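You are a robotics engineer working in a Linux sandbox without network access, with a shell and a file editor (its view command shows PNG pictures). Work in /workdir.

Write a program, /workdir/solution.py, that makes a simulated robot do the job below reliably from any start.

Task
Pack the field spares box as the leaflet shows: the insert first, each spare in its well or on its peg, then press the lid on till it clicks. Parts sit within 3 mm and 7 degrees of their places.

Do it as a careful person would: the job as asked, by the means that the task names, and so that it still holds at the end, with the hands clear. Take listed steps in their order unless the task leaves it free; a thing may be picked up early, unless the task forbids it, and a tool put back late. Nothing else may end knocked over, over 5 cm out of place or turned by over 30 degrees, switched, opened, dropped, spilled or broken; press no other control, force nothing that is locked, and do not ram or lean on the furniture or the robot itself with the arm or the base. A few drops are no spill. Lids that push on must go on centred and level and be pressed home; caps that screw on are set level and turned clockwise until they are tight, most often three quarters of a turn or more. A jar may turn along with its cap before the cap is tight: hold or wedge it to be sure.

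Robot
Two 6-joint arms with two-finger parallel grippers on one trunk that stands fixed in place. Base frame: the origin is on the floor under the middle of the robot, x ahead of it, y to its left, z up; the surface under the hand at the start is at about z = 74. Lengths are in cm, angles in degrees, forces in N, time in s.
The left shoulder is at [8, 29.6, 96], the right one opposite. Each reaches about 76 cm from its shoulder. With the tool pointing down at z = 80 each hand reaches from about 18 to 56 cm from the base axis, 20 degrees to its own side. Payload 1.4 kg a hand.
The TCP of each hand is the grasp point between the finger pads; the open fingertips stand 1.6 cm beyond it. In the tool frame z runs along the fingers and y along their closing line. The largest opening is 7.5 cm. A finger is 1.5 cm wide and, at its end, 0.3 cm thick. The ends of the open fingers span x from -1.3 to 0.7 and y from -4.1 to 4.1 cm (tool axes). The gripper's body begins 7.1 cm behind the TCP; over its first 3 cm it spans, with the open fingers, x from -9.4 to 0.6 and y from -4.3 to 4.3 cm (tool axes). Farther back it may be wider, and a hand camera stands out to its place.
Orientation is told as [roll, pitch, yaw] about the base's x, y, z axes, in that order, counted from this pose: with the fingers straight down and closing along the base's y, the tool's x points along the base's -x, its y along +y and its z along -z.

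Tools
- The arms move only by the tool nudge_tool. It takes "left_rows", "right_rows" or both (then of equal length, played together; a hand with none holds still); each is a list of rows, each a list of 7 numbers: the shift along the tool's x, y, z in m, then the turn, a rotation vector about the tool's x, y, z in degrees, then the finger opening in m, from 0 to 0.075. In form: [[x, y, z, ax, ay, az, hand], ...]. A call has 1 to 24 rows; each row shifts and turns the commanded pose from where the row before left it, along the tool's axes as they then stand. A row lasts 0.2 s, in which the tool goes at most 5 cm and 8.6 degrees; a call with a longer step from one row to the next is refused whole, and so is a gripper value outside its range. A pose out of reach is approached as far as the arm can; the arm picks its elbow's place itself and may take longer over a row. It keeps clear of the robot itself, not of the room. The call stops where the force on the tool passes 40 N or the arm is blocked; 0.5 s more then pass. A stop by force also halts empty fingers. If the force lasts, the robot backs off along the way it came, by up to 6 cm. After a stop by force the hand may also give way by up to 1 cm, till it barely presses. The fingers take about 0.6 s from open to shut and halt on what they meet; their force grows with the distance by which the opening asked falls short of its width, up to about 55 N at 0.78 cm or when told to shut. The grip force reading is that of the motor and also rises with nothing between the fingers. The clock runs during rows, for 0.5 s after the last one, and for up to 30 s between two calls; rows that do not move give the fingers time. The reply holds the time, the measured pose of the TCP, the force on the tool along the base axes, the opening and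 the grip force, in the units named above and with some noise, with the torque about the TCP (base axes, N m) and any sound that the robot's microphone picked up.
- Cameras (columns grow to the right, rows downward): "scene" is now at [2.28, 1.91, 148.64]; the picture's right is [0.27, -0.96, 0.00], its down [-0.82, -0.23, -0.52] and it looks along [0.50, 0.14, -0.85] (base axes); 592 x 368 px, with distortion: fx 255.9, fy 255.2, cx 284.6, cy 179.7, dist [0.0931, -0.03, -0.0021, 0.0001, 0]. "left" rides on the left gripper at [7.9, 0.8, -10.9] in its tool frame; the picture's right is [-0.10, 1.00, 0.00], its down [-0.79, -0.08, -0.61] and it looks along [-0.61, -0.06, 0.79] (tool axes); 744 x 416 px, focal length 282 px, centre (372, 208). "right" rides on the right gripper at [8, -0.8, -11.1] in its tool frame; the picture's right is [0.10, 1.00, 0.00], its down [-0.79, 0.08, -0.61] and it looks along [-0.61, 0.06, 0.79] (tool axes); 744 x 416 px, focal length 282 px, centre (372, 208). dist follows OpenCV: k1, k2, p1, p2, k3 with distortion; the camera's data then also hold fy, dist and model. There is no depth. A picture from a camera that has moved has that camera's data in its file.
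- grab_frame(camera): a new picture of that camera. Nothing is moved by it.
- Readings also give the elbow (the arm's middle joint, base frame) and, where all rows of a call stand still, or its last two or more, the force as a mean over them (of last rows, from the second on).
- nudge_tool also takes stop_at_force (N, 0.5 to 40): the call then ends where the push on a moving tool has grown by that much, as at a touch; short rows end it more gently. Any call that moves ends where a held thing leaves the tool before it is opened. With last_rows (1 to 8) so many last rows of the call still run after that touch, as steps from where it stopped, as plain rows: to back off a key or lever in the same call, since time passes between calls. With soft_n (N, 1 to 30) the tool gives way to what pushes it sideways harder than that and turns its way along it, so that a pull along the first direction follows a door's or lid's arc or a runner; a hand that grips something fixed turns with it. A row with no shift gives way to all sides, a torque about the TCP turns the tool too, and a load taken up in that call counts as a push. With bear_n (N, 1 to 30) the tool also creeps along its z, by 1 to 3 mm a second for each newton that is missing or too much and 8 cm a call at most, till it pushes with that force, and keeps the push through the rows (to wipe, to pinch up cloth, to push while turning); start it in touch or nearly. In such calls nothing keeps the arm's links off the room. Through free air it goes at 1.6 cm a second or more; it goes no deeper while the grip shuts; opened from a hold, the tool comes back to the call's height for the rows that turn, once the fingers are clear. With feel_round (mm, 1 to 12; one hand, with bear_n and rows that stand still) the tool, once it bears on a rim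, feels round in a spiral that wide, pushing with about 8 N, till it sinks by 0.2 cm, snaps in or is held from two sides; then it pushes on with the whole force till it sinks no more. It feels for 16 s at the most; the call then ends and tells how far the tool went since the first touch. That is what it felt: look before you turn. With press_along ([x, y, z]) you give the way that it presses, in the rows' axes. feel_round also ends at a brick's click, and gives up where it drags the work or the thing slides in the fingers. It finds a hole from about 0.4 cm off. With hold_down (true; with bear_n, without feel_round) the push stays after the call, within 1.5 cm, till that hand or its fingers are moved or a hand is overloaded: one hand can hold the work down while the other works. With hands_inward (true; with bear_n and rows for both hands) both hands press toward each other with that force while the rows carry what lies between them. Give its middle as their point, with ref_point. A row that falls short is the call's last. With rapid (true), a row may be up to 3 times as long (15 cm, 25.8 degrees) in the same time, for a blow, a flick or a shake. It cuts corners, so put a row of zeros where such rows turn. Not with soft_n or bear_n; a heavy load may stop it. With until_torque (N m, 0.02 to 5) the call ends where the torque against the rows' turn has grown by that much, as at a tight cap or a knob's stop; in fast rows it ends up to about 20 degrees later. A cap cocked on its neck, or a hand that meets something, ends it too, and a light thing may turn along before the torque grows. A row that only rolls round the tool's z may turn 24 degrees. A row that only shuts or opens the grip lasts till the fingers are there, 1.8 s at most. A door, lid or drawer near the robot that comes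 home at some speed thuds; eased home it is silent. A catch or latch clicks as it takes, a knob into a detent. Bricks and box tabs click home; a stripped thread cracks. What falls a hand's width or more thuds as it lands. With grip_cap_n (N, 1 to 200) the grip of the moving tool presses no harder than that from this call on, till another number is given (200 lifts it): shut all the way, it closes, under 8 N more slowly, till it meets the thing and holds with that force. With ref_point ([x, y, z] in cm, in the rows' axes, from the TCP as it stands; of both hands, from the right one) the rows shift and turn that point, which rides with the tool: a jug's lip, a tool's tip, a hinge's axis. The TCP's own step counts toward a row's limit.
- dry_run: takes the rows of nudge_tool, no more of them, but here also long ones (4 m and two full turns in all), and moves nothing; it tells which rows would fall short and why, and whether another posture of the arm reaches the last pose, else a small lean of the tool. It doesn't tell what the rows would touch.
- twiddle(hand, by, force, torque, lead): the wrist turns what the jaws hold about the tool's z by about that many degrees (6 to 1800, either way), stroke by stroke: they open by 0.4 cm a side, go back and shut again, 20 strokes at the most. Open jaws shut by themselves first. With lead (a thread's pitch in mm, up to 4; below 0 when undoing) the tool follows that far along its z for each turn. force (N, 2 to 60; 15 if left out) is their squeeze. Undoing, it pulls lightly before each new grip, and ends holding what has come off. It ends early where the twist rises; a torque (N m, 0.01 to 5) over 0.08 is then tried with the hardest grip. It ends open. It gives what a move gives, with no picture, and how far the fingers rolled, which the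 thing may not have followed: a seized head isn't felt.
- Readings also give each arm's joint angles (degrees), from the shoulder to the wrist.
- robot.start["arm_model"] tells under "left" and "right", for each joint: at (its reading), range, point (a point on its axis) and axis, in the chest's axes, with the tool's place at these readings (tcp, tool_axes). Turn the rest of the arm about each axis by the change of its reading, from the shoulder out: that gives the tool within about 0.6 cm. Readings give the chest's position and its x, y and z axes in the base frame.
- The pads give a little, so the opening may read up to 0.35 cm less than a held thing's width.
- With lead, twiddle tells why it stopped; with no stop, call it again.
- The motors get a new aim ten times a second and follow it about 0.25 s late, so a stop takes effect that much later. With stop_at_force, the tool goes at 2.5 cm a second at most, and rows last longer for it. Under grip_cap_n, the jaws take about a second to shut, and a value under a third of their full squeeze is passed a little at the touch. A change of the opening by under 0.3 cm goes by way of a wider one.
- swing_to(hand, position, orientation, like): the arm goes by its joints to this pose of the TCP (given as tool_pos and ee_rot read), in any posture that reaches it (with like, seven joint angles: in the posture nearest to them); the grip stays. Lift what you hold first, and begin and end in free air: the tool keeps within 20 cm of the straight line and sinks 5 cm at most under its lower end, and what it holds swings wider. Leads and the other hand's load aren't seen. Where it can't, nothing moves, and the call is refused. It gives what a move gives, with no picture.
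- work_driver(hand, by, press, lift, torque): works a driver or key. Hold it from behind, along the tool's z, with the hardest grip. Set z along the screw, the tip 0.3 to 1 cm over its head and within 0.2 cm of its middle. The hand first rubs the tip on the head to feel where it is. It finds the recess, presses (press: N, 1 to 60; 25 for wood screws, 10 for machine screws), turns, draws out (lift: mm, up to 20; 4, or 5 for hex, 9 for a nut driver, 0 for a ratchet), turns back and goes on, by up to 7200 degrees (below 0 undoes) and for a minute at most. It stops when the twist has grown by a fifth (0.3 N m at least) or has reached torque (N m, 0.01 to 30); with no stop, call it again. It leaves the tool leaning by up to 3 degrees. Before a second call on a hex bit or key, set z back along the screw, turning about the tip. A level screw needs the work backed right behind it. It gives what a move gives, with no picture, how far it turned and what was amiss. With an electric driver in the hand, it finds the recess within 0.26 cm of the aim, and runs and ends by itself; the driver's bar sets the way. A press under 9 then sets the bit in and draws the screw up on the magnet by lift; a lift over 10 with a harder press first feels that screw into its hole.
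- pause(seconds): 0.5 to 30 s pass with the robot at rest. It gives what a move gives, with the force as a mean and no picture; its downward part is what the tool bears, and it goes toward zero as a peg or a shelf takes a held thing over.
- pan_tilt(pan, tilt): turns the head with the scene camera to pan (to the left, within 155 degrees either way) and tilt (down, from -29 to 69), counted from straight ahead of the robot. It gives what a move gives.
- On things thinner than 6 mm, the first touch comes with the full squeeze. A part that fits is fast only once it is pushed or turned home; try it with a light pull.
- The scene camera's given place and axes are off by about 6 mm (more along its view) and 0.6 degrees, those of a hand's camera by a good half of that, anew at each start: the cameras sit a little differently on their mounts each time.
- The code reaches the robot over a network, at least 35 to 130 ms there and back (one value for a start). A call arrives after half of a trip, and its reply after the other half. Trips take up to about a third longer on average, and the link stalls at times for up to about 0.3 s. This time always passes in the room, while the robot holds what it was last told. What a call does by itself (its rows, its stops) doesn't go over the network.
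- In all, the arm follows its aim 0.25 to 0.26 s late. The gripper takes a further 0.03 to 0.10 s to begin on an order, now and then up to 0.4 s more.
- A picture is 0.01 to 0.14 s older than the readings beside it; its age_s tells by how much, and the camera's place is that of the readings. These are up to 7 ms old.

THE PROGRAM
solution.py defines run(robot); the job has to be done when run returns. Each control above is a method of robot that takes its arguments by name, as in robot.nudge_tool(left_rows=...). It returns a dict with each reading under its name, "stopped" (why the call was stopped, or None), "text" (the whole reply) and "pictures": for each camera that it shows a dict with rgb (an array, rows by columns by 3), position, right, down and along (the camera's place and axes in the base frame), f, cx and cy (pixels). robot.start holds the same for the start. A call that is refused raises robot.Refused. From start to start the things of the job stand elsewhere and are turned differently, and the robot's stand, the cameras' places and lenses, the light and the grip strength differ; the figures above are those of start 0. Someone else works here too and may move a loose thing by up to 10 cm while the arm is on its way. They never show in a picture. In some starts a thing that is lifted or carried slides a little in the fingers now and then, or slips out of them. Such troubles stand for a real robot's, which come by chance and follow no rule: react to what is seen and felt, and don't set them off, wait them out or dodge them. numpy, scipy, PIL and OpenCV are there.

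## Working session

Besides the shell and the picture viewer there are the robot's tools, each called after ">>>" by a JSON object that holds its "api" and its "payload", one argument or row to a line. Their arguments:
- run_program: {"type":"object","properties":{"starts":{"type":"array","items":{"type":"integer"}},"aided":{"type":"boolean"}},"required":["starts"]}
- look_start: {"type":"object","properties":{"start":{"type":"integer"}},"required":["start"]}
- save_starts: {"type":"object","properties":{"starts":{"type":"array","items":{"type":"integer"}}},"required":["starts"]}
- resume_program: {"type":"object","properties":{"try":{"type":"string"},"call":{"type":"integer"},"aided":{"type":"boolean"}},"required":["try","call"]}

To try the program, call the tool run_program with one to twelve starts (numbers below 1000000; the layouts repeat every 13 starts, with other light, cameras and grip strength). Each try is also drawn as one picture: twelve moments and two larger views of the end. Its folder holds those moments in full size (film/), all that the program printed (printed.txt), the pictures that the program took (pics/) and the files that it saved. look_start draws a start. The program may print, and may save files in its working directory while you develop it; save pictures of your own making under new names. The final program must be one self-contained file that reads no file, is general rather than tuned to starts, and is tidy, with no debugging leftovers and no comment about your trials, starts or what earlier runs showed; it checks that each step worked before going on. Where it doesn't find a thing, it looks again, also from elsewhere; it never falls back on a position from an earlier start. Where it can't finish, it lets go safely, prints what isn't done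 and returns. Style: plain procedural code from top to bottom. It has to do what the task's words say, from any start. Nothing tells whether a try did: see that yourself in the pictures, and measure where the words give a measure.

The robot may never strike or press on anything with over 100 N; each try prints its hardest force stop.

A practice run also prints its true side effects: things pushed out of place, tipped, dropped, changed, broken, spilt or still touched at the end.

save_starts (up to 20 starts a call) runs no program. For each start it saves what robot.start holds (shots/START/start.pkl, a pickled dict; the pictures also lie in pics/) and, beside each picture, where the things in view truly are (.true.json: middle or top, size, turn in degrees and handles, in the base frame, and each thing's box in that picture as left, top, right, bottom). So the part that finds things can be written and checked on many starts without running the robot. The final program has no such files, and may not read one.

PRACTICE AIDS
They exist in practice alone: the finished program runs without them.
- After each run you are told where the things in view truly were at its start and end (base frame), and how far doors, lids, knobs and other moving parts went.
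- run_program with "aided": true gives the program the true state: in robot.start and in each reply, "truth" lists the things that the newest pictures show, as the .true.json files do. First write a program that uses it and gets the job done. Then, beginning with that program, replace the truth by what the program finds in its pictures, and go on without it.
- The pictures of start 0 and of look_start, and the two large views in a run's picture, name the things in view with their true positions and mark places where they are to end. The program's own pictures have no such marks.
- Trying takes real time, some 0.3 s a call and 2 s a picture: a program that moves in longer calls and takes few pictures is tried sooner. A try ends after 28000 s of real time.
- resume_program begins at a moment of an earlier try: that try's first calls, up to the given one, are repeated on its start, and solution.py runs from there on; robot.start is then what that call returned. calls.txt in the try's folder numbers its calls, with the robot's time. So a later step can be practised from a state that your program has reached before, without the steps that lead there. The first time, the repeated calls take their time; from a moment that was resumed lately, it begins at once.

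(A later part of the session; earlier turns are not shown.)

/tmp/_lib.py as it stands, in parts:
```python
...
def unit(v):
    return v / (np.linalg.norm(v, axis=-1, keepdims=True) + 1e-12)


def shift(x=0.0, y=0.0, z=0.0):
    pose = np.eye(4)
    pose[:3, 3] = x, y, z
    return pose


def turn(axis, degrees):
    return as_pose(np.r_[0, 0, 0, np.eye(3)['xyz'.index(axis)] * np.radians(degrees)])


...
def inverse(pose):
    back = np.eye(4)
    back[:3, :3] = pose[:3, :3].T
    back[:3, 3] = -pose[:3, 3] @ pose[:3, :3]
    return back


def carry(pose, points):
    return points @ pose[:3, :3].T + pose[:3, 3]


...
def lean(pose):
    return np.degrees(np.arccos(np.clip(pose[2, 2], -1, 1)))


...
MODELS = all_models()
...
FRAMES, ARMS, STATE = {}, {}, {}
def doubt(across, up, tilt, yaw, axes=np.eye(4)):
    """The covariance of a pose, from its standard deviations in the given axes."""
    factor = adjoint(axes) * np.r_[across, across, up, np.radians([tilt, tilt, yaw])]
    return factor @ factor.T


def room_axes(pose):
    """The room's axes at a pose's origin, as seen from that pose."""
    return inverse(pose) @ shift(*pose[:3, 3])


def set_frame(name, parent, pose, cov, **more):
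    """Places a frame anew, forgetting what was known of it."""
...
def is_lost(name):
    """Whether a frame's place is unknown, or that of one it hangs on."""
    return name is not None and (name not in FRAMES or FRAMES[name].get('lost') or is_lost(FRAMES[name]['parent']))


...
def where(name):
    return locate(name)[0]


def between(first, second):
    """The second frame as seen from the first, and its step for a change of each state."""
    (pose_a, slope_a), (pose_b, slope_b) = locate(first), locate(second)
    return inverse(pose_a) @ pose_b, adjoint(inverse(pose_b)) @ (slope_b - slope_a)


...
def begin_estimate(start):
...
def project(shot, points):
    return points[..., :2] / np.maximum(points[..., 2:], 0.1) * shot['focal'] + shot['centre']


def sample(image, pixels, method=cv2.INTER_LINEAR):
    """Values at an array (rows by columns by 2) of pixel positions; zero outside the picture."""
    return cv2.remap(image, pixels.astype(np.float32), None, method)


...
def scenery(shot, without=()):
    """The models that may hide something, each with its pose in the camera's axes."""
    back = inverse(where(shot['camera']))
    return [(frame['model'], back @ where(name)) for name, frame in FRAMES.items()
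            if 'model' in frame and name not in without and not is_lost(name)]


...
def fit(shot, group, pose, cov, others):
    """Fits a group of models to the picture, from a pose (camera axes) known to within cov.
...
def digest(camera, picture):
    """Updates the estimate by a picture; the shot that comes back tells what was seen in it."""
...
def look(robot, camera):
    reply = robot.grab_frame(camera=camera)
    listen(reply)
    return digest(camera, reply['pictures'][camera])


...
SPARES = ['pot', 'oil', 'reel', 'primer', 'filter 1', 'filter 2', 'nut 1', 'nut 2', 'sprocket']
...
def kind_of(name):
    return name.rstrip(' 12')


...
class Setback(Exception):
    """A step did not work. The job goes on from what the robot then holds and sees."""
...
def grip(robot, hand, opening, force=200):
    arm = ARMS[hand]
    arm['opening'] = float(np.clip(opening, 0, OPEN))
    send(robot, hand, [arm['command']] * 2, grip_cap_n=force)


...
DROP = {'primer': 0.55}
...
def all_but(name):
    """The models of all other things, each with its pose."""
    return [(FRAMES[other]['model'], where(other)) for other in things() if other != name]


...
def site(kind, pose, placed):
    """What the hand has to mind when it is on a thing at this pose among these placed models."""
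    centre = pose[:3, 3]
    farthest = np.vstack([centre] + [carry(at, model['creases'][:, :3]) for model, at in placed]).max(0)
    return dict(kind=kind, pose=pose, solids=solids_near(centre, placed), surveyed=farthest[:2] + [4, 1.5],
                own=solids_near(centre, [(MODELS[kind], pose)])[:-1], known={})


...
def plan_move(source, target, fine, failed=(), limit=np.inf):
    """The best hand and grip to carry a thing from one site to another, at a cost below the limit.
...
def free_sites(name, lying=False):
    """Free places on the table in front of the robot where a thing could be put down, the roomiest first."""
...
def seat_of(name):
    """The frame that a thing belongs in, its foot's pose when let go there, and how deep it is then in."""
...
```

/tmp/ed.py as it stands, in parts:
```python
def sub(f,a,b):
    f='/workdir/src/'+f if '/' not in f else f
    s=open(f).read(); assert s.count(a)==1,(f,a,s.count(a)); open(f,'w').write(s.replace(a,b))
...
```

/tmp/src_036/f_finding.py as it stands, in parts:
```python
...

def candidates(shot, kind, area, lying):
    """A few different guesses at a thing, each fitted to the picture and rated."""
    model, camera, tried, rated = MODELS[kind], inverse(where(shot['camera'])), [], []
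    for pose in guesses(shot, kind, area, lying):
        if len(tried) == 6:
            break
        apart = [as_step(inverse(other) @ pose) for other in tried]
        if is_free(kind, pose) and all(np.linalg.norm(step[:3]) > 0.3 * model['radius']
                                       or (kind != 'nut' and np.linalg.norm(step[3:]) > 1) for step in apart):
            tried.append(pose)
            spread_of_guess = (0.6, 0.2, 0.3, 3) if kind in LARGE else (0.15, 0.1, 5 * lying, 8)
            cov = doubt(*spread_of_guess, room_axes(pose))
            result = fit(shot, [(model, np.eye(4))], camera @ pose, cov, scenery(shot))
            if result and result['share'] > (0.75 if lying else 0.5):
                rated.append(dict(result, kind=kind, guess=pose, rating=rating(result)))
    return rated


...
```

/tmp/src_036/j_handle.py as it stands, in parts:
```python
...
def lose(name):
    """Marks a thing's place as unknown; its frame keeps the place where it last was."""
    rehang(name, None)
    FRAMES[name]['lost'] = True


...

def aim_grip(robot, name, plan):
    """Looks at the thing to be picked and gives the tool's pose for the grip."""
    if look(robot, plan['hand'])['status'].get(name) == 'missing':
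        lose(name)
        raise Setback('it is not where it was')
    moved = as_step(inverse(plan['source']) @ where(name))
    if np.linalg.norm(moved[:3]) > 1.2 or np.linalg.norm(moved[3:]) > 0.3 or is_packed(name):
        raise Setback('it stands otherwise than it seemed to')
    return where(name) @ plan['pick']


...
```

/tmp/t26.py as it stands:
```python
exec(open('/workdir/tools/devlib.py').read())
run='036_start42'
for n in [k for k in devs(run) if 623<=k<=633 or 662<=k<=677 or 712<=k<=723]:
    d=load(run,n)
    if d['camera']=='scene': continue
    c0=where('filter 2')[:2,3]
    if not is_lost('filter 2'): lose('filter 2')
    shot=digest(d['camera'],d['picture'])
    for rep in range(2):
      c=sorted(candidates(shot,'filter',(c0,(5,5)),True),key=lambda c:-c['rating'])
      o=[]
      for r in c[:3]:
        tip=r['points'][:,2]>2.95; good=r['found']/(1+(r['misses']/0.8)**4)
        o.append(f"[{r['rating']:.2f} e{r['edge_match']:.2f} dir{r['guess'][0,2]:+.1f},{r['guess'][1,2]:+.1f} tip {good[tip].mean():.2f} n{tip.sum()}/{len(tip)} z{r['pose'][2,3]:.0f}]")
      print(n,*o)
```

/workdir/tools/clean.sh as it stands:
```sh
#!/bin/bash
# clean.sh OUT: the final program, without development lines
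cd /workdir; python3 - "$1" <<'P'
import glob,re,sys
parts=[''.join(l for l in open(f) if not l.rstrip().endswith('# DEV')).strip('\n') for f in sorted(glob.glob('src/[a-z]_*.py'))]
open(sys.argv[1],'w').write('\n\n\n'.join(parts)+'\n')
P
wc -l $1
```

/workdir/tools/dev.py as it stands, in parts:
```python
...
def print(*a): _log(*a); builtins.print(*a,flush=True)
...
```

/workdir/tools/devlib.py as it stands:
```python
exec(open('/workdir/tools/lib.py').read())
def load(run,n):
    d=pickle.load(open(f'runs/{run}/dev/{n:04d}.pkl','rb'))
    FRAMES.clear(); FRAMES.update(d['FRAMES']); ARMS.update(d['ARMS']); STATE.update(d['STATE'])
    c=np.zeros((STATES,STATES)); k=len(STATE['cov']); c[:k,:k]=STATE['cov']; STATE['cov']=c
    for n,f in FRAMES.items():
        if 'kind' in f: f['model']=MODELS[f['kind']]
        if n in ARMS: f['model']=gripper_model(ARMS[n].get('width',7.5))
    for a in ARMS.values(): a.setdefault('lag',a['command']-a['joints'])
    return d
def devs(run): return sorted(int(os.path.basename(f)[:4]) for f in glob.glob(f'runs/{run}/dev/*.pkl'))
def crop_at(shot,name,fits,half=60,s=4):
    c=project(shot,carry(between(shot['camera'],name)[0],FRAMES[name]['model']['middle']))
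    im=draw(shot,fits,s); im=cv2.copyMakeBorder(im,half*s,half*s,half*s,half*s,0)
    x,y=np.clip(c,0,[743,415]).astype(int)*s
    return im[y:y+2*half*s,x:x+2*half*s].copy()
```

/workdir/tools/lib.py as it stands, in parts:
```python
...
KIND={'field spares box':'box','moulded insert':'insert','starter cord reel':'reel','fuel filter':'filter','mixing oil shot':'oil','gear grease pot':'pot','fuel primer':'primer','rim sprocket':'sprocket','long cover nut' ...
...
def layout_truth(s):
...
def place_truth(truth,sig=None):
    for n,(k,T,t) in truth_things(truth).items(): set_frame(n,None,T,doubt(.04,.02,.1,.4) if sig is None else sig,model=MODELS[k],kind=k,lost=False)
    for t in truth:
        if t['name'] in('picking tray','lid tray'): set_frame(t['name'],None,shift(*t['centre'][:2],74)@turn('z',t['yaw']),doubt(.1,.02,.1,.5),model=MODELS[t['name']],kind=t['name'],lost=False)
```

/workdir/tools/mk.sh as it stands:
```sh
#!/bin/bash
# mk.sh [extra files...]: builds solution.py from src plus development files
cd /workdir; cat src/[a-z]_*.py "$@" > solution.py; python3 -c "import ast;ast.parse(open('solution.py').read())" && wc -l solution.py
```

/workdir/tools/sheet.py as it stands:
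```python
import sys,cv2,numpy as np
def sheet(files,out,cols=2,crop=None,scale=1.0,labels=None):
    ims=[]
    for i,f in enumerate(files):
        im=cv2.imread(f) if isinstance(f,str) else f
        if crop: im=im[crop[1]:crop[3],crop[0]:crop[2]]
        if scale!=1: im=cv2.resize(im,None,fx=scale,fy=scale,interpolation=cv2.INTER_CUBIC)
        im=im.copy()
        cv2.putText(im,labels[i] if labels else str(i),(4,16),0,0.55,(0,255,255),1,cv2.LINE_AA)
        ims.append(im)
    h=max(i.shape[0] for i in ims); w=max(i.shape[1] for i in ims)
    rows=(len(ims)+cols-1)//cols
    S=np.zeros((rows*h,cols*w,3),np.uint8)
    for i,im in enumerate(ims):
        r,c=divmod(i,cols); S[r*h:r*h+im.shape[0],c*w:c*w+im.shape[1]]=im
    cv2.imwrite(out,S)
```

```bash
cd /workdir; export OMP_NUM_THREADS=1 OPENBLAS_NUM_THREADS=1; cat tools/plan_test.py; cat tools/lying_test.py; python3 - <<'E'
import pickle
L=pickle.load(open('/workdir/tools/layouts.pkl','rb'))
print(type(L), len(L))
k=list(L)[0]; print(k, L[k] if isinstance(L,dict) else '')
E
for d in runs/029* runs/032* runs/033*; do echo == $d; grep -h -A4 "not where it was\|stands otherwise" $d/log.txt | grep -h "Setback\|FOUND" | cut -c1-150; done 2>/dev/null | head -80
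```

```text
exec(open('/workdir/tools/lib.py').read())
def setup(s):
    d=pickle.load(open(f'shots/{s}/start.pkl','rb')); begin_estimate(d)
    TH=layout_truth(s); place_truth(TH)
    for n,(k,T,t) in truth_things(TH).items():
        if t['tilt']>45: FRAMES[n]['pose']=shift(*t['centre'][:2],74)@turn('z',t['yaw'])@rests(k,9,True)[0]
for s in map(int,sys.argv[1:]):
    setup(s); t0=time.time(); txt=str(len(things())); moves=0
    for n in ['insert',*SPARES,'lid']:
        if is_lost(n): txt+=' '+n+':absent'; continue
        txt+=' '+n[:3]+':'
        for k in range(4):
            try: p=plan_next(n,[])
            except Setback: txt+='NONE'; par,seat,_=seat_of(n); FRAMES[n]['pose']=where(par)@seat; break
            txt+=f"{p['hand'][0]}{p['tilt']}{'H'*(p['style'][3]>2)}/{p['cost']:.0f}"+('' if p['parent'] else f"({p['target'][0,3]:.0f},{p['target'][1,3]:.0f})>"); FRAMES[n]['pose']=p['target']; moves+=1
            if p['parent']: rehang(n,p['parent']); break
    print(s,f'{time.time()-t0:.0f}s',moves,txt,flush=True)
exec(open('/workdir/tools/lib.py').read())
def setup(s,upto):
    d=pickle.load(open(f'shots/{s}/start.pkl','rb')); begin_estimate(d)
    TH=layout_truth(s); place_truth(TH)
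    for n in ['insert',*SPARES]:
        if n==upto: break
        if not is_lost(n):
            par,seat,_=seat_of(n); FRAMES[n].update(pose=seat@shift(z=-DROP.get(n,0)),parent=par)
s=int(sys.argv[1])
for name in sys.argv[2:]:
  for spot in ((35,21),(44,10),(52,-8),(62,9),(68,-12),(30,-5)):
    txt=''; t0=time.time()
    for yaw in range(0,360,45):
        setup(s,name); k=kind_of(name)
        FRAMES[name]['pose']=shift(*spot,ground(k,spot))@turn('z',yaw)@rests(k,9,True)[0]
        txt+=' '
        for j in range(5):
            try: p=plan_next(name,[])
            except Setback: txt+='NONE'; break
            txt+=f"{p['hand'][0]}{p['tilt']}{'E'*(p['style']==BY_THE_ENDS.get(k))}"+('' if p['parent'] else '>'); FRAMES[name]['pose']=p['target']
            if p['parent']: break
    print(name,spot,f'{time.time()-t0:.0f}s',txt,flush=True)
<class 'dict'> 13
0 [{'name': 'field spares box', 'centre': [53.0, 17.5, 76.9], 'size': [21.0, 12.6, 5.8], 'yaw': 85.0, 'tilt': 0, 'foot_top_z': [74.0, 79.8]}, {'name': 'moulded insert', 'centre': [50.7, 45.7, 76.4], 'size': [20.1, 11.7, 4.0], 'yaw': -88.0, 'tilt': 0, 'foot_top_z': [74.4, 78.4]}, {'name': 'starter cord reel', 'centre': [67.6, 21.1, 75.5], 'size': [4.2, 4.2, 3.1], 'yaw': 146.0, 'tilt': 0, 'foot_top_z': [74.0, 77.1]}, {'name': 'fuel filter', 'centre': [38.3, 19.8, 75.8], 'size': [1.5, 1.5, 3.7], 'yaw': -47.0, 'tilt': 0, 'foot_top_z': [74.0, 77.7]}, {'name': 'fuel filter', 'centre': [51.6, -12.8, 76.2], 'size': [1.5, 1.5, 3.7], 'yaw': -25.0, 'tilt': 0, 'foot_top_z': [74.4, 78.1]}, {'name': 'mixing oil shot', 'centre': [57.6, -5.8, 76.4], 'size': [2.6, 2.6, 4.0], 'yaw': -89.0, 'tilt': 0, 'foot_top_z': [74.4, 78.4]}, {'name': 'gear grease pot', 'centre': [69.7, -3.6, 75.6], 'size': [3.6, 3.6, 3.2], 'yaw': -95.0, 'tilt': 0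, 'foot_top_z': [74.0, 77.2]}, {'name': 'fuel primer', 'centre': [42.4, -17.7, 75.5], 'size': [2.2, 2.2, 3.1], 'yaw': 64.0, 'tilt': 0, 'foot_top_z': [74.0, 77.1]}, {'name': 'rim sprocket', 'centre': [40.5, -9.6, 74.6], 'size': [3.3, 3.3, 1.3], 'yaw': 123.0, 'tilt': 0, 'foot_top_z': [74.0, 75.3]}, {'name': 'long cover nut', 'centre': [39.8, 10.8, 74.8], 'size': [1.9, 1.6, 1.6], 'yaw': 114.0, 'tilt': 0, 'foot_top_z': [74.0, 75.6]}, {'name': 'long cover nut', 'centre': [42.6, -22.0, 74.8], 'size': [1.9, 1.6, 1.6], 'yaw': -168.0, 'tilt': 0, 'foot_top_z': [74.0, 75.6]}, {'name': 'spares box lid', 'centre': [64.5, 46.0, 75.7], 'size': [21.0, 12.6, 2.7], 'yaw': -88.0, 'tilt': 0, 'foot_top_z': [74.4, 77.1]}, {'name': 'lid tray', 'centre': [57.6, 45.9, 74.6], 'size': [24.0, 29.0, 1.2], 'yaw': -88.0, 'tilt': 0, 'foot_top_z': [74.0, 75.2]}, {'name': 'orange t-shirt', 'centre': [53.1, 67.4, 77.6], 'corners': [[44.6, 73.9, 74.9], [45.9, 62.6, 75.3], [62.3, 62.0, 75.3], [62.2, 72.7, 74.7]], 'top_z': 84.7, 'own_corners': [[45.3, 72.0, 74.6], [62.2, 72.7, 74.7], [58.3, 68.7, 74.6], [50.5, 66.8, 74.5]], 'lies_open': 0.18, 'neck': [61.9, 64.0, 75.7]}]
== runs/029_start21
== runs/029_start23
== runs/029_start25
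== runs/029_start28
== runs/032_start26
== runs/032_start27
Setback with the pot: it is not where it was
[193 281s] FOUND pot 1.43 true [32.9, 29.7] z74.0 yaw54.0 tilt0 | est [32.85 29.77 74.05] yaw-0.9 tilt0.0
Setback with the sprocket: it is not where it was
== runs/032_start29
== runs/032_start30
== runs/032_start31
Setback with the reel: it is not where it was
[277 367s] FOUND reel 1.25 true [36.6, -8.2] z74.0 yaw132.0 tilt0 | est [37.02 -8.56 74.  ] yaw-0.3 tilt0.0
== runs/032_start32
Setback with the primer: it is not where it was
[332 420s] FOUND primer 1.05 true [44.6, 13.8] z74.0 yaw97.0 tilt0 | est [44.87 14.24 73.99] yaw2.5 tilt0.0
== runs/032_start33
Setback with the oil: it is not where it was
[284 378s] FOUND oil 1.24 true [39.6, 8.3] z74.0 yaw-66.0 tilt0 | est [39.67  8.87 74.  ] yaw0.0 tilt0.0
Setback with the primer: it stands otherwise than it seemed to
== runs/032_start34
Setback with the nut 1: it is not where it was
[704 834s] FOUND nut 1 1.28 true [33.4, -6.2] z74.0 yaw75.0 tilt0 | est [32.75 -6.53 73.99] yaw13.9 tilt0.0
== runs/032_start35
== runs/032_start36
== runs/032_start37
Setback with the primer: it stands otherwise than it seemed to
== runs/032_start38
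Setback with the insert: it is not where it was
[46 98s] FOUND insert 1.23 true [50.4, 51.1] z74.4 yaw-90.0 tilt0 | est [50.65 50.72 74.4 ] yaw-89.5 tilt0.0
== runs/033_start39
== runs/033_start40
== runs/033_start41
== runs/033_start42
== runs/033_start43
Setback with the sprocket: it is not where it was
[718 838s] FOUND sprocket 1.45 true [54.7, -19.2] z74.0 yaw-18.0 tilt0 | est [ 53.9  -20.08  74.  ] yaw-0.4 tilt0.0
== runs/033_start44
== runs/033_start45
== runs/033_start46
Setback with the reel: it is not where it was
[387 474s] FOUND reel 1.42 true [54.0, -3.9] z74.4 yaw115.0 tilt0 | est [54.96 -3.76 74.39] yaw3.1 tilt0.0
== runs/033_start47
Setback with the primer: it is not where it was
[421 556s] FOUND primer 1.33 true [36.4, 0.9] z74.0 yaw-70.0 tilt0 | est [36.76  1.21 74.  ] yaw-0.1 tilt0.0
== runs/033_start48
== runs/033_start49
== runs/033_start50
Setback with the nut 1: it is not where it was
[668 852s] FOUND nut 1 1.28 true [42.8, -29.0] z74.0 yaw-28.0 tilt0 | est [ 42.56 -29.49  74.01] yaw28.9 tilt0.0
```

```bash
cd /workdir; export OMP_NUM_THREADS=1 OPENBLAS_NUM_THREADS=1; cat > /tmp/t27.py <<'E'
exec(open('/workdir/tools/lib.py').read())
L=pickle.load(open('/workdir/tools/layouts.pkl','rb'))
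D=[]
for s,TH in L.items():
    o=[]
    for t in TH:
        if t['name'] in KIND:
            x,y=t['centre'][:2]; r=np.hypot(x-6,abs(y)-30); D.append((KIND[t['name']],r))
            if r>56: o.append(f"{KIND[t['name']]}({x:.0f},{y:.0f}) r{r:.0f}")
    print(s,*o)
def setup(s,upto):
    d=pickle.load(open(f'shots/{s}/start.pkl','rb')); begin_estimate(d)
    TH=layout_truth(s); place_truth(TH)
    for n in ['insert',*SPARES]:
        if n==upto: break
        if not is_lost(n):
            par,seat,_=seat_of(n); FRAMES[n].update(pose=seat@shift(z=-DROP.get(n,0)),parent=par)
for name in ['pot','oil','reel','primer','filter 2','nut 2','sprocket']:
    txt=''
    for r in (68,70,72,74,76,78):
        setup(12,name); k=kind_of(name)
        spot=np.array([6,-30])+r*np.array([np.cos(0.25),np.sin(0.25)])
        FRAMES[name]['pose']=shift(*spot,74)
        src=site(k,where(name),all_but(name))
        p=min((plan_move(src,stop,False) for stop in free_sites(name)[:3]),key=lambda p:p['cost'])
        txt+=f" r{r}:"+(f"{p['tilt']}/{p['cost']:.0f}" if p['cost']<np.inf else 'NONE')
    print(name,txt,flush=True)
E
python3 /tmp/t27.py
```

```text
0 reel(68,21) r62 oil(58,-6) r57 pot(70,-4) r69 lid(64,46) r61
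1 pot(63,-10) r60 nut(71,3) r70 lid(65,44) r61
2 reel(65,23) r59 sprocket(69,10) r66 nut(70,-12) r66 lid(63,46) r59
3 pot(68,12) r65 primer(67,-24) r61 lid(64,44) r59
4 reel(66,31) r60 filter(70,-10) r67 primer(71,2) r71 lid(65,55) r64
5 oil(59,5) r58 sprocket(67,9) r65 nut(69,-18) r64 lid(64,42) r59
6 lid(64,52) r62
7 filter(70,6) r69 oil(61,-15) r57 primer(68,-3) r67 lid(64,46) r60
8 reel(68,-33) r62 filter(65,18) r60 pot(67,1) r67 lid(63,35) r58
9 reel(55,0) r57 filter(70,-22) r64 oil(70,-3) r69 nut(72,-8) r69 lid(64,42) r59
10 filter(64,9) r62 sprocket(62,4) r62 lid(65,36) r59
11 filter(70,3) r69 oil(59,6) r58 primer(72,-14) r67 lid(64,41) r59
12 reel(67,13) r64 pot(59,6) r58 sprocket(71,-4) r70 lid(64,51) r62
pot  r68:59/2 r70:59/3 r72:59/9 r74:NONE r76:NONE r78:NONE
oil  r68:59/3 r70:59/4 r72:59/9 r74:NONE r76:NONE r78:NONE
reel  r68:59/2 r70:59/3 r72:59/9 r74:NONE r76:NONE r78:NONE
primer  r68:53/3 r70:55/5 r72:59/17 r74:NONE r76:NONE r78:NONE
filter 2  r68:59/2 r70:59/3 r72:59/9 r74:NONE r76:NONE r78:NONE
nut 2  r68:53/3 r70:53/8 r72:57/34 r74:NONE r76:NONE r78:NONE
sprocket  r68:53/3 r70:53/7 r72:57/103 r74:NONE r76:NONE r78:NONE
```

```bash
cd /workdir; export OMP_NUM_THREADS=1 OPENBLAS_NUM_THREADS=1; cat > /tmp/e1.py <<'E'
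exec(open('/tmp/ed.py').read())
sub('j_handle.py','''def aim_grip(robot, name, plan):
    """Looks at the thing to be picked and gives the tool's pose for the grip."""
    if look(robot, plan['hand'])['status'].get(name) == 'missing':
        lose(name)
        raise Setback('it is not where it was')
''','''def tell_ends_apart(shot, name):
    """A fallen filter looks alike from both ends but for its nipple, so it is also tried the other way round."""
    pose, camera = where(name), inverse(where(shot['camera']))
    flipped, group = pose @ shift(z=2.94) @ turn('y', 180), [(MODELS['filter'], np.eye(4))]
    as_believed, other_way = (rating(fit(shot, group, camera @ way, doubt(0.1, 0.1, 3, 3), scenery(shot, [name])))
                              for way in (pose, flipped))
    if other_way > max(as_believed + 0.04, 1):
        set_frame(name, None, flipped, doubt(0.3, 0.05, 3, 5, room_axes(flipped)))


def aim_grip(robot, name, plan):
    """Looks at the thing to be picked and gives the tool's pose for the grip."""
    shot = look(robot, plan['hand'])
    if shot['status'].get(name) == 'missing':
        lose(name)
        raise Setback('it is not where it was')
    if kind_of(name) == 'filter' and lean(where(name)) > 45:
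        tell_ends_apart(shot, name)
''')
E
python3 /tmp/e1.py; cat > /tmp/t28.py <<'E'
exec(open('/workdir/tools/devlib.py').read())
run='036_start42'
_r=rating
def rating(x):
    v=_r(x); R.append(round(float(v),2)); return v
for n in [k for k in devs(run) if 626<=k<=633 or 668<=k<=677 or 715<=k<=723]:
    d=load(run,n); R=[]
    shot=digest(d['camera'],d['picture']); a=where('filter 2')[:3,2]
    tell_ends_apart(shot,'filter 2'); print(n,R,'FLIP' if a@where('filter 2')[:3,2]<0 else '',where('filter 2')[:3,3])
E
python3 /tmp/t28.py
```

```text
626 [1.17, 1.19]  [31.21 -9.35 74.74]
629 [1.25, 1.25]  [31.22 -9.35 74.73]
632 [1.18, 1.19]  [31.22 -9.35 74.72]
668 [1.09, 1.2] FLIP [ 66.3  -25.82  74.73]
670 [0.91, 1.13] FLIP [ 66.31 -25.82  74.73]
675 [0.9, 0.89]  [ 66.07 -22.9   74.72]
715 [1.16, 1.17]  [ 31.45 -10.55  74.73]
717 [1.2, 1.24]  [ 31.47 -10.55  74.73]
719 [1.2, 1.26] FLIP [ 34.42 -10.59  74.72]
```

```bash
cd /workdir; export OMP_NUM_THREADS=1 OPENBLAS_NUM_THREADS=1; cat > /tmp/t28.py <<'E'
exec(open('/workdir/tools/devlib.py').read())
run='036_start42'; ims=[];lab=[]
def contrast(shot,pose):
    axis=carry(pose,np.outer(np.linspace(3.15,3.55,5),[0,0,1]))
    aside=0.5*unit(np.cross(pose[:3,2],axis))
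    left,middle,right=sample(shot['image'],project(shot,np.array([axis-aside,axis,axis+aside])))
    return np.minimum(np.linalg.norm(middle-left,axis=1),np.linalg.norm(middle-right,axis=1)).mean()
for n in [k for k in devs(run) if 623<=k<=633 or 662<=k<=677 or 712<=k<=723]:
    d=load(run,n)
    if is_lost('filter 2'): continue
    shot=digest(d['camera'],d['picture']); pose=between(shot['camera'],'filter 2')[0]
    print(n,[round(float(contrast(shot,p)),1) for p in (pose,pose@shift(z=2.94)@turn('y',180))])
    p=project(shot,carry(pose,np.array([0,0,1.47]))).astype(int)
    im=cv2.copyMakeBorder(shot['image'].clip(0,255).astype(np.uint8)[...,::-1].copy(),60,60,60,60,0); ims.append(im[p[1]:p[1]+120,p[0]:p[0]+120]); lab.append(str(n))
sheet(ims,'view/a.png',cols=4,scale=3,labels=lab)
E
python3 /tmp/t28.py
```

```text
623 [58.3, 8.2]
626 [59.8, 3.2]
629 [71.3, 2.0]
632 [109.9, 6.2]
662 [73.6, 6.0]
668 [2.9, 53.1]
670 [8.1, 105.8]
675 [11.7, 137.7]
712 [6.0, 62.9]
715 [5.7, 58.6]
717 [4.7, 66.2]
719 [3.9, 60.7]
```

View /workdir/view/a.png

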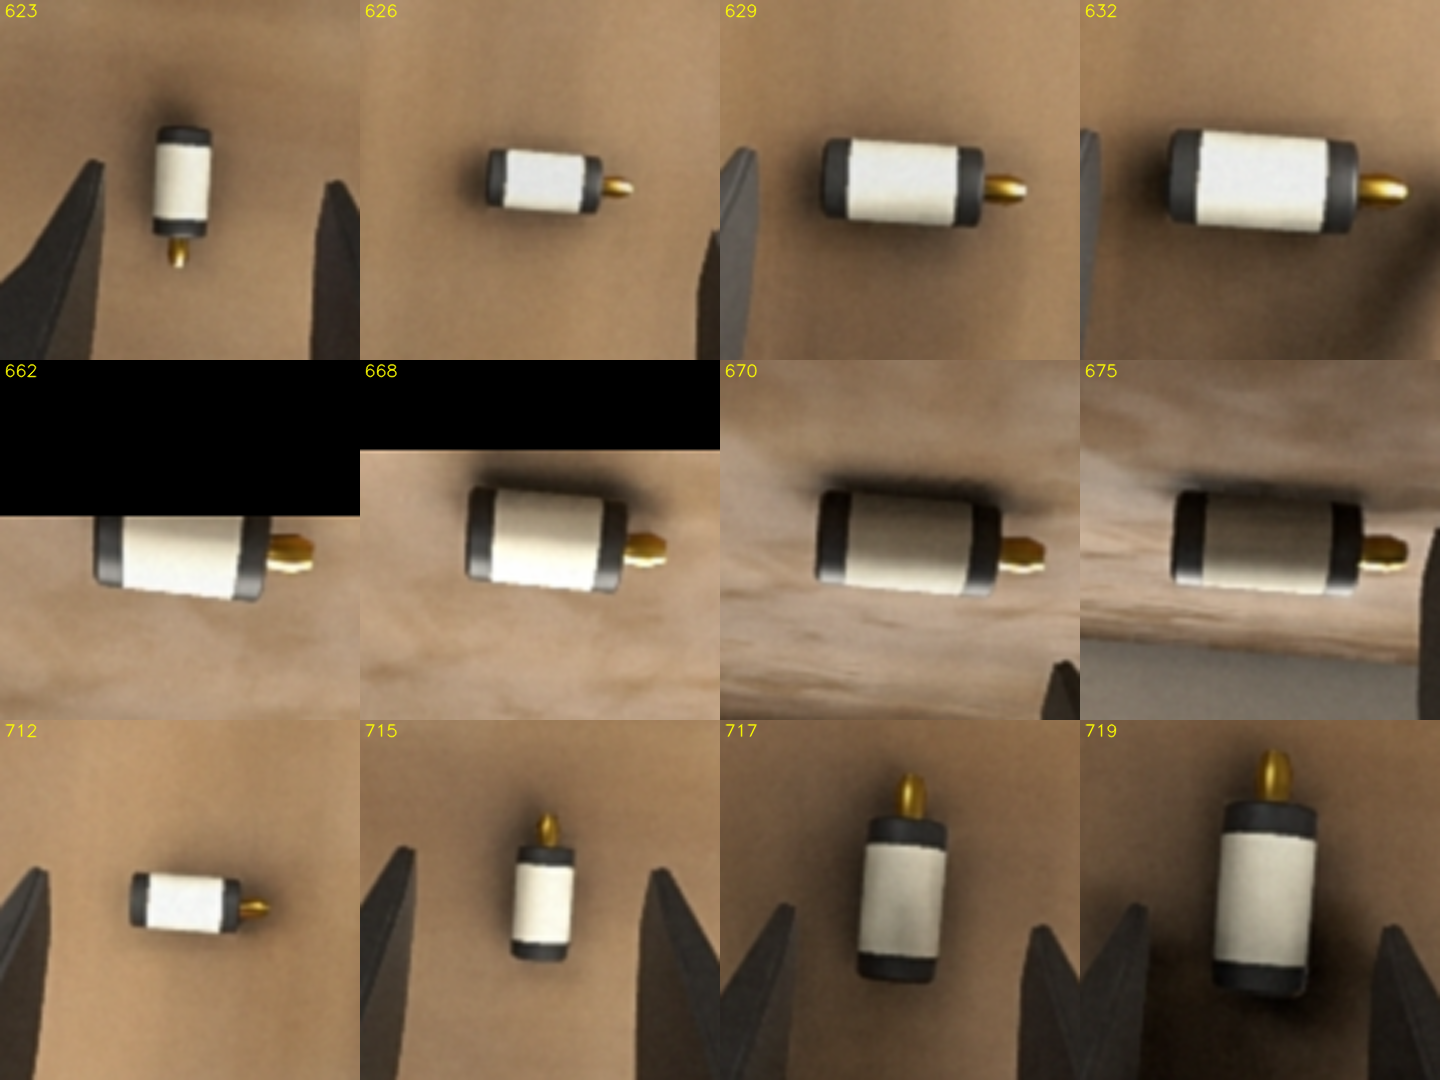

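```bash
cd /workdir; export OMP_NUM_THREADS=1 OPENBLAS_NUM_THREADS=1; cp /tmp/src_036/j_handle.py src/j_handle.py; cat > /tmp/e1.py <<'E'
exec(open('/tmp/ed.py').read())
sub('f_finding.py','''def candidates(shot, kind, area, lying):
''','''def nipple_shows(shot, pose):
    """Whether a filter's nipple stands out from what is beside it; nothing else tells a fallen one's ends apart."""
    axis = carry(pose, np.outer(np.linspace(3.15, 3.55, 5), [0, 0, 1]))
    aside = 0.5 * unit(np.cross(pose[:3, 2], axis))
    left, middle, right = sample(shot['image'], project(shot, np.array([axis - aside, axis, axis + aside])))
    return np.linalg.norm([middle - left, middle - right], axis=2).min(0).mean() > 22


def candidates(shot, kind, area, lying):
''')
sub('f_finding.py','''            if result and result['share'] > (0.75 if lying else 0.5):
                rated.append(dict(result, kind=kind, guess=pose, rating=rating(result)))
''','''            plain = result and result['share'] > (0.75 if lying else 0.5)
            if plain and not (lying and kind == 'filter' and not nipple_shows(shot, result['pose'])):
                rated.append(dict(result, kind=kind, guess=pose, rating=rating(result)))
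''')
E
python3 /tmp/e1.py; python3 /tmp/t26.py; python3 - <<'E'
import pickle
L=pickle.load(open('/workdir/tools/layouts.pkl','rb'))
for s,TH in L.items(): print(s,[(t['name'],t['centre'],t['yaw'],t['tilt']) for t in TH if t.get('tilt',0)>10])
E
```

```text
623 [1.20 e0.73 dir+1.0,-0.0 tip 0.42 n15/97 z23]
623 [1.23 e0.76 dir+1.0,-0.0 tip 0.52 n14/88 z23]
626 [1.21 e0.77 dir+1.0,-0.0 tip 0.62 n13/83 z22]
626 [1.20 e0.75 dir+1.0,+0.0 tip 0.59 n13/81 z22]
629 [1.30 e0.81 dir+1.0,+0.0 tip 0.39 n13/73 z16] [0.74 e0.39 dir+1.0,+0.1 tip 0.00 n1/66 z16]
629 [1.31 e0.83 dir+1.0,+0.0 tip 0.40 n13/73 z16] [0.72 e0.37 dir+1.0,+0.0 tip 0.00 n1/67 z16]
632 [1.25 e0.79 dir+1.0,+0.0 tip 0.33 n13/73 z13]
632 [1.26 e0.80 dir+1.0,+0.0 tip 0.32 n13/73 z13]
662
662
665 [1.13 e0.72 dir-0.1,+1.0 tip 0.51 n14/84 z27] [0.89 e0.50 dir+0.1,+1.0 tip 0.34 n14/84 z26]
665 [1.14 e0.73 dir-0.1,+1.0 tip 0.37 n14/85 z27] [0.78 e0.42 dir+0.2,+1.0 tip 0.40 n14/84 z26]
668 [1.16 e0.75 dir-0.4,+0.9 tip 0.61 n13/76 z16] [1.16 e0.74 dir-0.1,+1.0 tip 0.52 n13/81 z16] [1.06 e0.64 dir+0.2,+1.0 tip 0.39 n14/83 z16]
668 [1.16 e0.74 dir-0.4,+0.9 tip 0.54 n14/85 z16] [1.13 e0.71 dir-0.1,+1.0 tip 0.63 n13/78 z16] [1.07 e0.66 dir+0.2,+1.0 tip 0.51 n14/83 z16]
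670 [1.15 e0.75 dir-0.4,+0.9 tip 0.56 n13/73 z14] [1.14 e0.74 dir-0.1,+1.0 tip 0.61 n13/74 z14] [0.91 e0.50 dir+0.0,+1.0 tip 0.67 n11/79 z13]
670 [1.17 e0.78 dir-0.1,+1.0 tip 0.65 n13/74 z14] [0.92 e0.52 dir+0.0,+1.0 tip 0.70 n11/79 z13] [0.84 e0.44 dir+0.2,+1.0 tip 0.61 n11/79 z13]
675 [0.57 e0.34 dir+1.0,+0.3 tip 0.32 n3/65 z8]
675
712 [1.19 e0.75 dir-1.0,+0.0 tip 0.46 n13/75 z23] [1.15 e0.72 dir-1.0,+0.3 tip 0.48 n15/96 z23]
712 [1.19 e0.76 dir-1.0,+0.0 tip 0.50 n13/75 z23]
715 [1.22 e0.74 dir-1.0,+0.0 tip 0.39 n15/96 z22]
715 [1.22 e0.74 dir-1.0,-0.0 tip 0.37 n15/96 z22]
717 [1.31 e0.81 dir-1.0,+0.0 tip 0.60 n13/74 z16]
717 [1.28 e0.79 dir-1.0,+0.0 tip 0.49 n13/74 z16]
719 [1.23 e0.73 dir-1.0,+0.1 tip 0.40 n13/74 z14] [0.86 e0.39 dir-1.0,-0.3 tip 0.58 n13/73 z14]
719 [1.28 e0.78 dir-1.0,+0.0 tip 0.43 n13/73 z14] [0.94 e0.50 dir-1.0,-0.3 tip 0.47 n13/73 z14]
0 []
1 []
2 []
3 []
4 []
5 []
6 []
7 []
8 []
9 [('fuel primer', [46.3, -23.4, 75.1], -139.0, 97)]
10 []
11 []
12 []
```

```bash
cd /workdir; export OMP_NUM_THREADS=1 OPENBLAS_NUM_THREADS=1; tools/clean.sh /tmp/clean.py; awk 'length>120{print FILENAME": "FNR}' /tmp/clean.py; python3 -m pyflakes /tmp/clean.py 2>&1 | head; (python3 tools/plan_test.py 0 1 2 3 4 5 6 > /tmp/p1.txt &  python3 tools/plan_test.py 7 8 9 10 11 12 > /tmp/p2.txt; wait); cat /tmp/p1.txt /tmp/p2.txt; tools/mk.sh tools/dev.py
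```

```text
2013 /tmp/clean.py
python3.13: No module named pyflakes
0 9s 15 14 ins:l16/1 pot:r55/13(38,-0)>l36/7 oil:l42/7 ree:l47/9 pri:r53/6(33,-0)>l16/1 fil:l-8/2 fil:r16/6(33,-5)>l8/3 nut:l8/2 nut:r0/7(28,0)>l0/4 spr:l24/5 lid:l36/5
1 9s 15 14 ins:l16/3 pot:r42/6(33,20)>l-8/2 oil:r16/7(33,10)>l30/4 ree:l36/8 pri:r24/6(33,15)>l16/3 fil:l36/4 fil:l30/6 nut:l8/3 nut:l55H/24(33,-0)>l0/3 spr:l16/4 lid:l36/7
2 9s 15 14 ins:l16/1 pot:l36/7 oil:r0/5(33,0)>l24/2 ree:l36/8 pri:l16/1 fil:l-8/2 fil:l16/3 nut:r-8/6(33,-5)>l8/2 nut:r51/9(28,0)>l0/4 spr:l53/11(38,0)>l16/4 lid:l36/5
3 8s 15 14 ins:l8/1 pot:l57/7(28,5)>l-8/2 oil:l30/4 ree:l36/7 pri:r47/5(33,-10)>l16/1 fil:r24/6(33,-5)>l-8/3 fil:r30/6(28,-5)>l0/2 nut:r36/5 nut:r24/7 spr:l16/3 lid:l36/5
4 10s 16 14 ins:l16/4 pot:l36/7 oil:l8/1 ree:l47/9(28,-5)>l0/5 pri:l55/17(38,-5)>l24/2 fil:l-8/2 fil:r59/8(33,-5)>l8/3 nut:l0/2 nut:l30/4 spr:r24/6(33,0)>l0/3 lid:l55/8(28,0)>l0/2
5 9s 16 14 ins:l0/2 pot:l-8/2 oil:l42/4(38,-0)>l8/0 ree:r8/8(38,-0)>l0/5 pri:l30/5 fil:l-8/4 fil:r30/3 nut:r51/8(38,-5)>l16/3 nut:r-8/8(33,-15)>l30/5 spr:l51/8(33,-5)>l0/3 lid:l36/5
6 9s 13 14 ins:l24/3 pot:l-8/5 oil:l36/6 ree:l47/9 pri:l30/10 fil:l36/5 fil:l30/5 nut:l36/5 nut:l8/3 spr:l0/5 lid:l47/14(28,-5)>r-8/8(28,-15)>l24/4
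7 8s 15 14 ins:l8/2 pot:r0/5(28,-0)>l-8/2 oil:r36/7(33,5)>l0/3 ree:l36/7 pri:r53/9(38,-0)>l24/3 fil:l59/10(38,-5)>l36/4 fil:l30/5 nut:l8/3 nut:l0/3 spr:l16/5 lid:l36/7
8 8s 15 14 ins:l16/2 pot:l51/14 oil:r8/5(33,-10)>l24/2 ree:r47/11(33,15)>l-8/7 pri:l16/1 fil:l36/8(33,0)>l0/3 fil:r0/6(33,0)>l8/3 nut:l16/4 nut:l30/6 spr:l30/6 lid:l30/4
9 10s 16 14 ins:l8/2 pot:l42/7 oil:r55/7(33,10)>l8/1 ree:r36/8(33,10)>l0/5 pri:r-40/6(33,-15)>l24/2 fil:l-8/2 fil:r53/7(33,-0)>l8/3 nut:l30/5 nut:r53/17(38,-5)>l30/5 spr:l24/8 lid:l36/5
10 8s 14 14 ins:l0/2 pot:r36/7 oil:r24/2 ree:r24/8(33,-0)>l0/5 pri:r16/1 fil:l-8/3 fil:l47/7(38,-20)>r8/3 nut:l24/4 nut:l30/5 spr:r51/8(33,0)>l0/3 lid:l30/5
11 10s 16 14 ins:l0/2 pot:r24/5(28,5)>l-8/1 oil:l42/5(33,-10)>l16/1 ree:r0/8(28,0)>l0/5 pri:r53/7(38,-5)>l24/2 fil:l59/10(33,-15)>l30/4 fil:l24/4 nut:l36/7 nut:l30/6 spr:r24/7 lid:l36/5
12 5s 12 14 ins:l16/1 pot:l36/7 oil:l24/3 ree:l47/10 pri:l16/1 fil:l-8/3 fil:l8/3 nut:l16/4 nut:l0/4 spr:r53/17(38,-0)>l16/4 lid:l42/6
2110 solution.py
```

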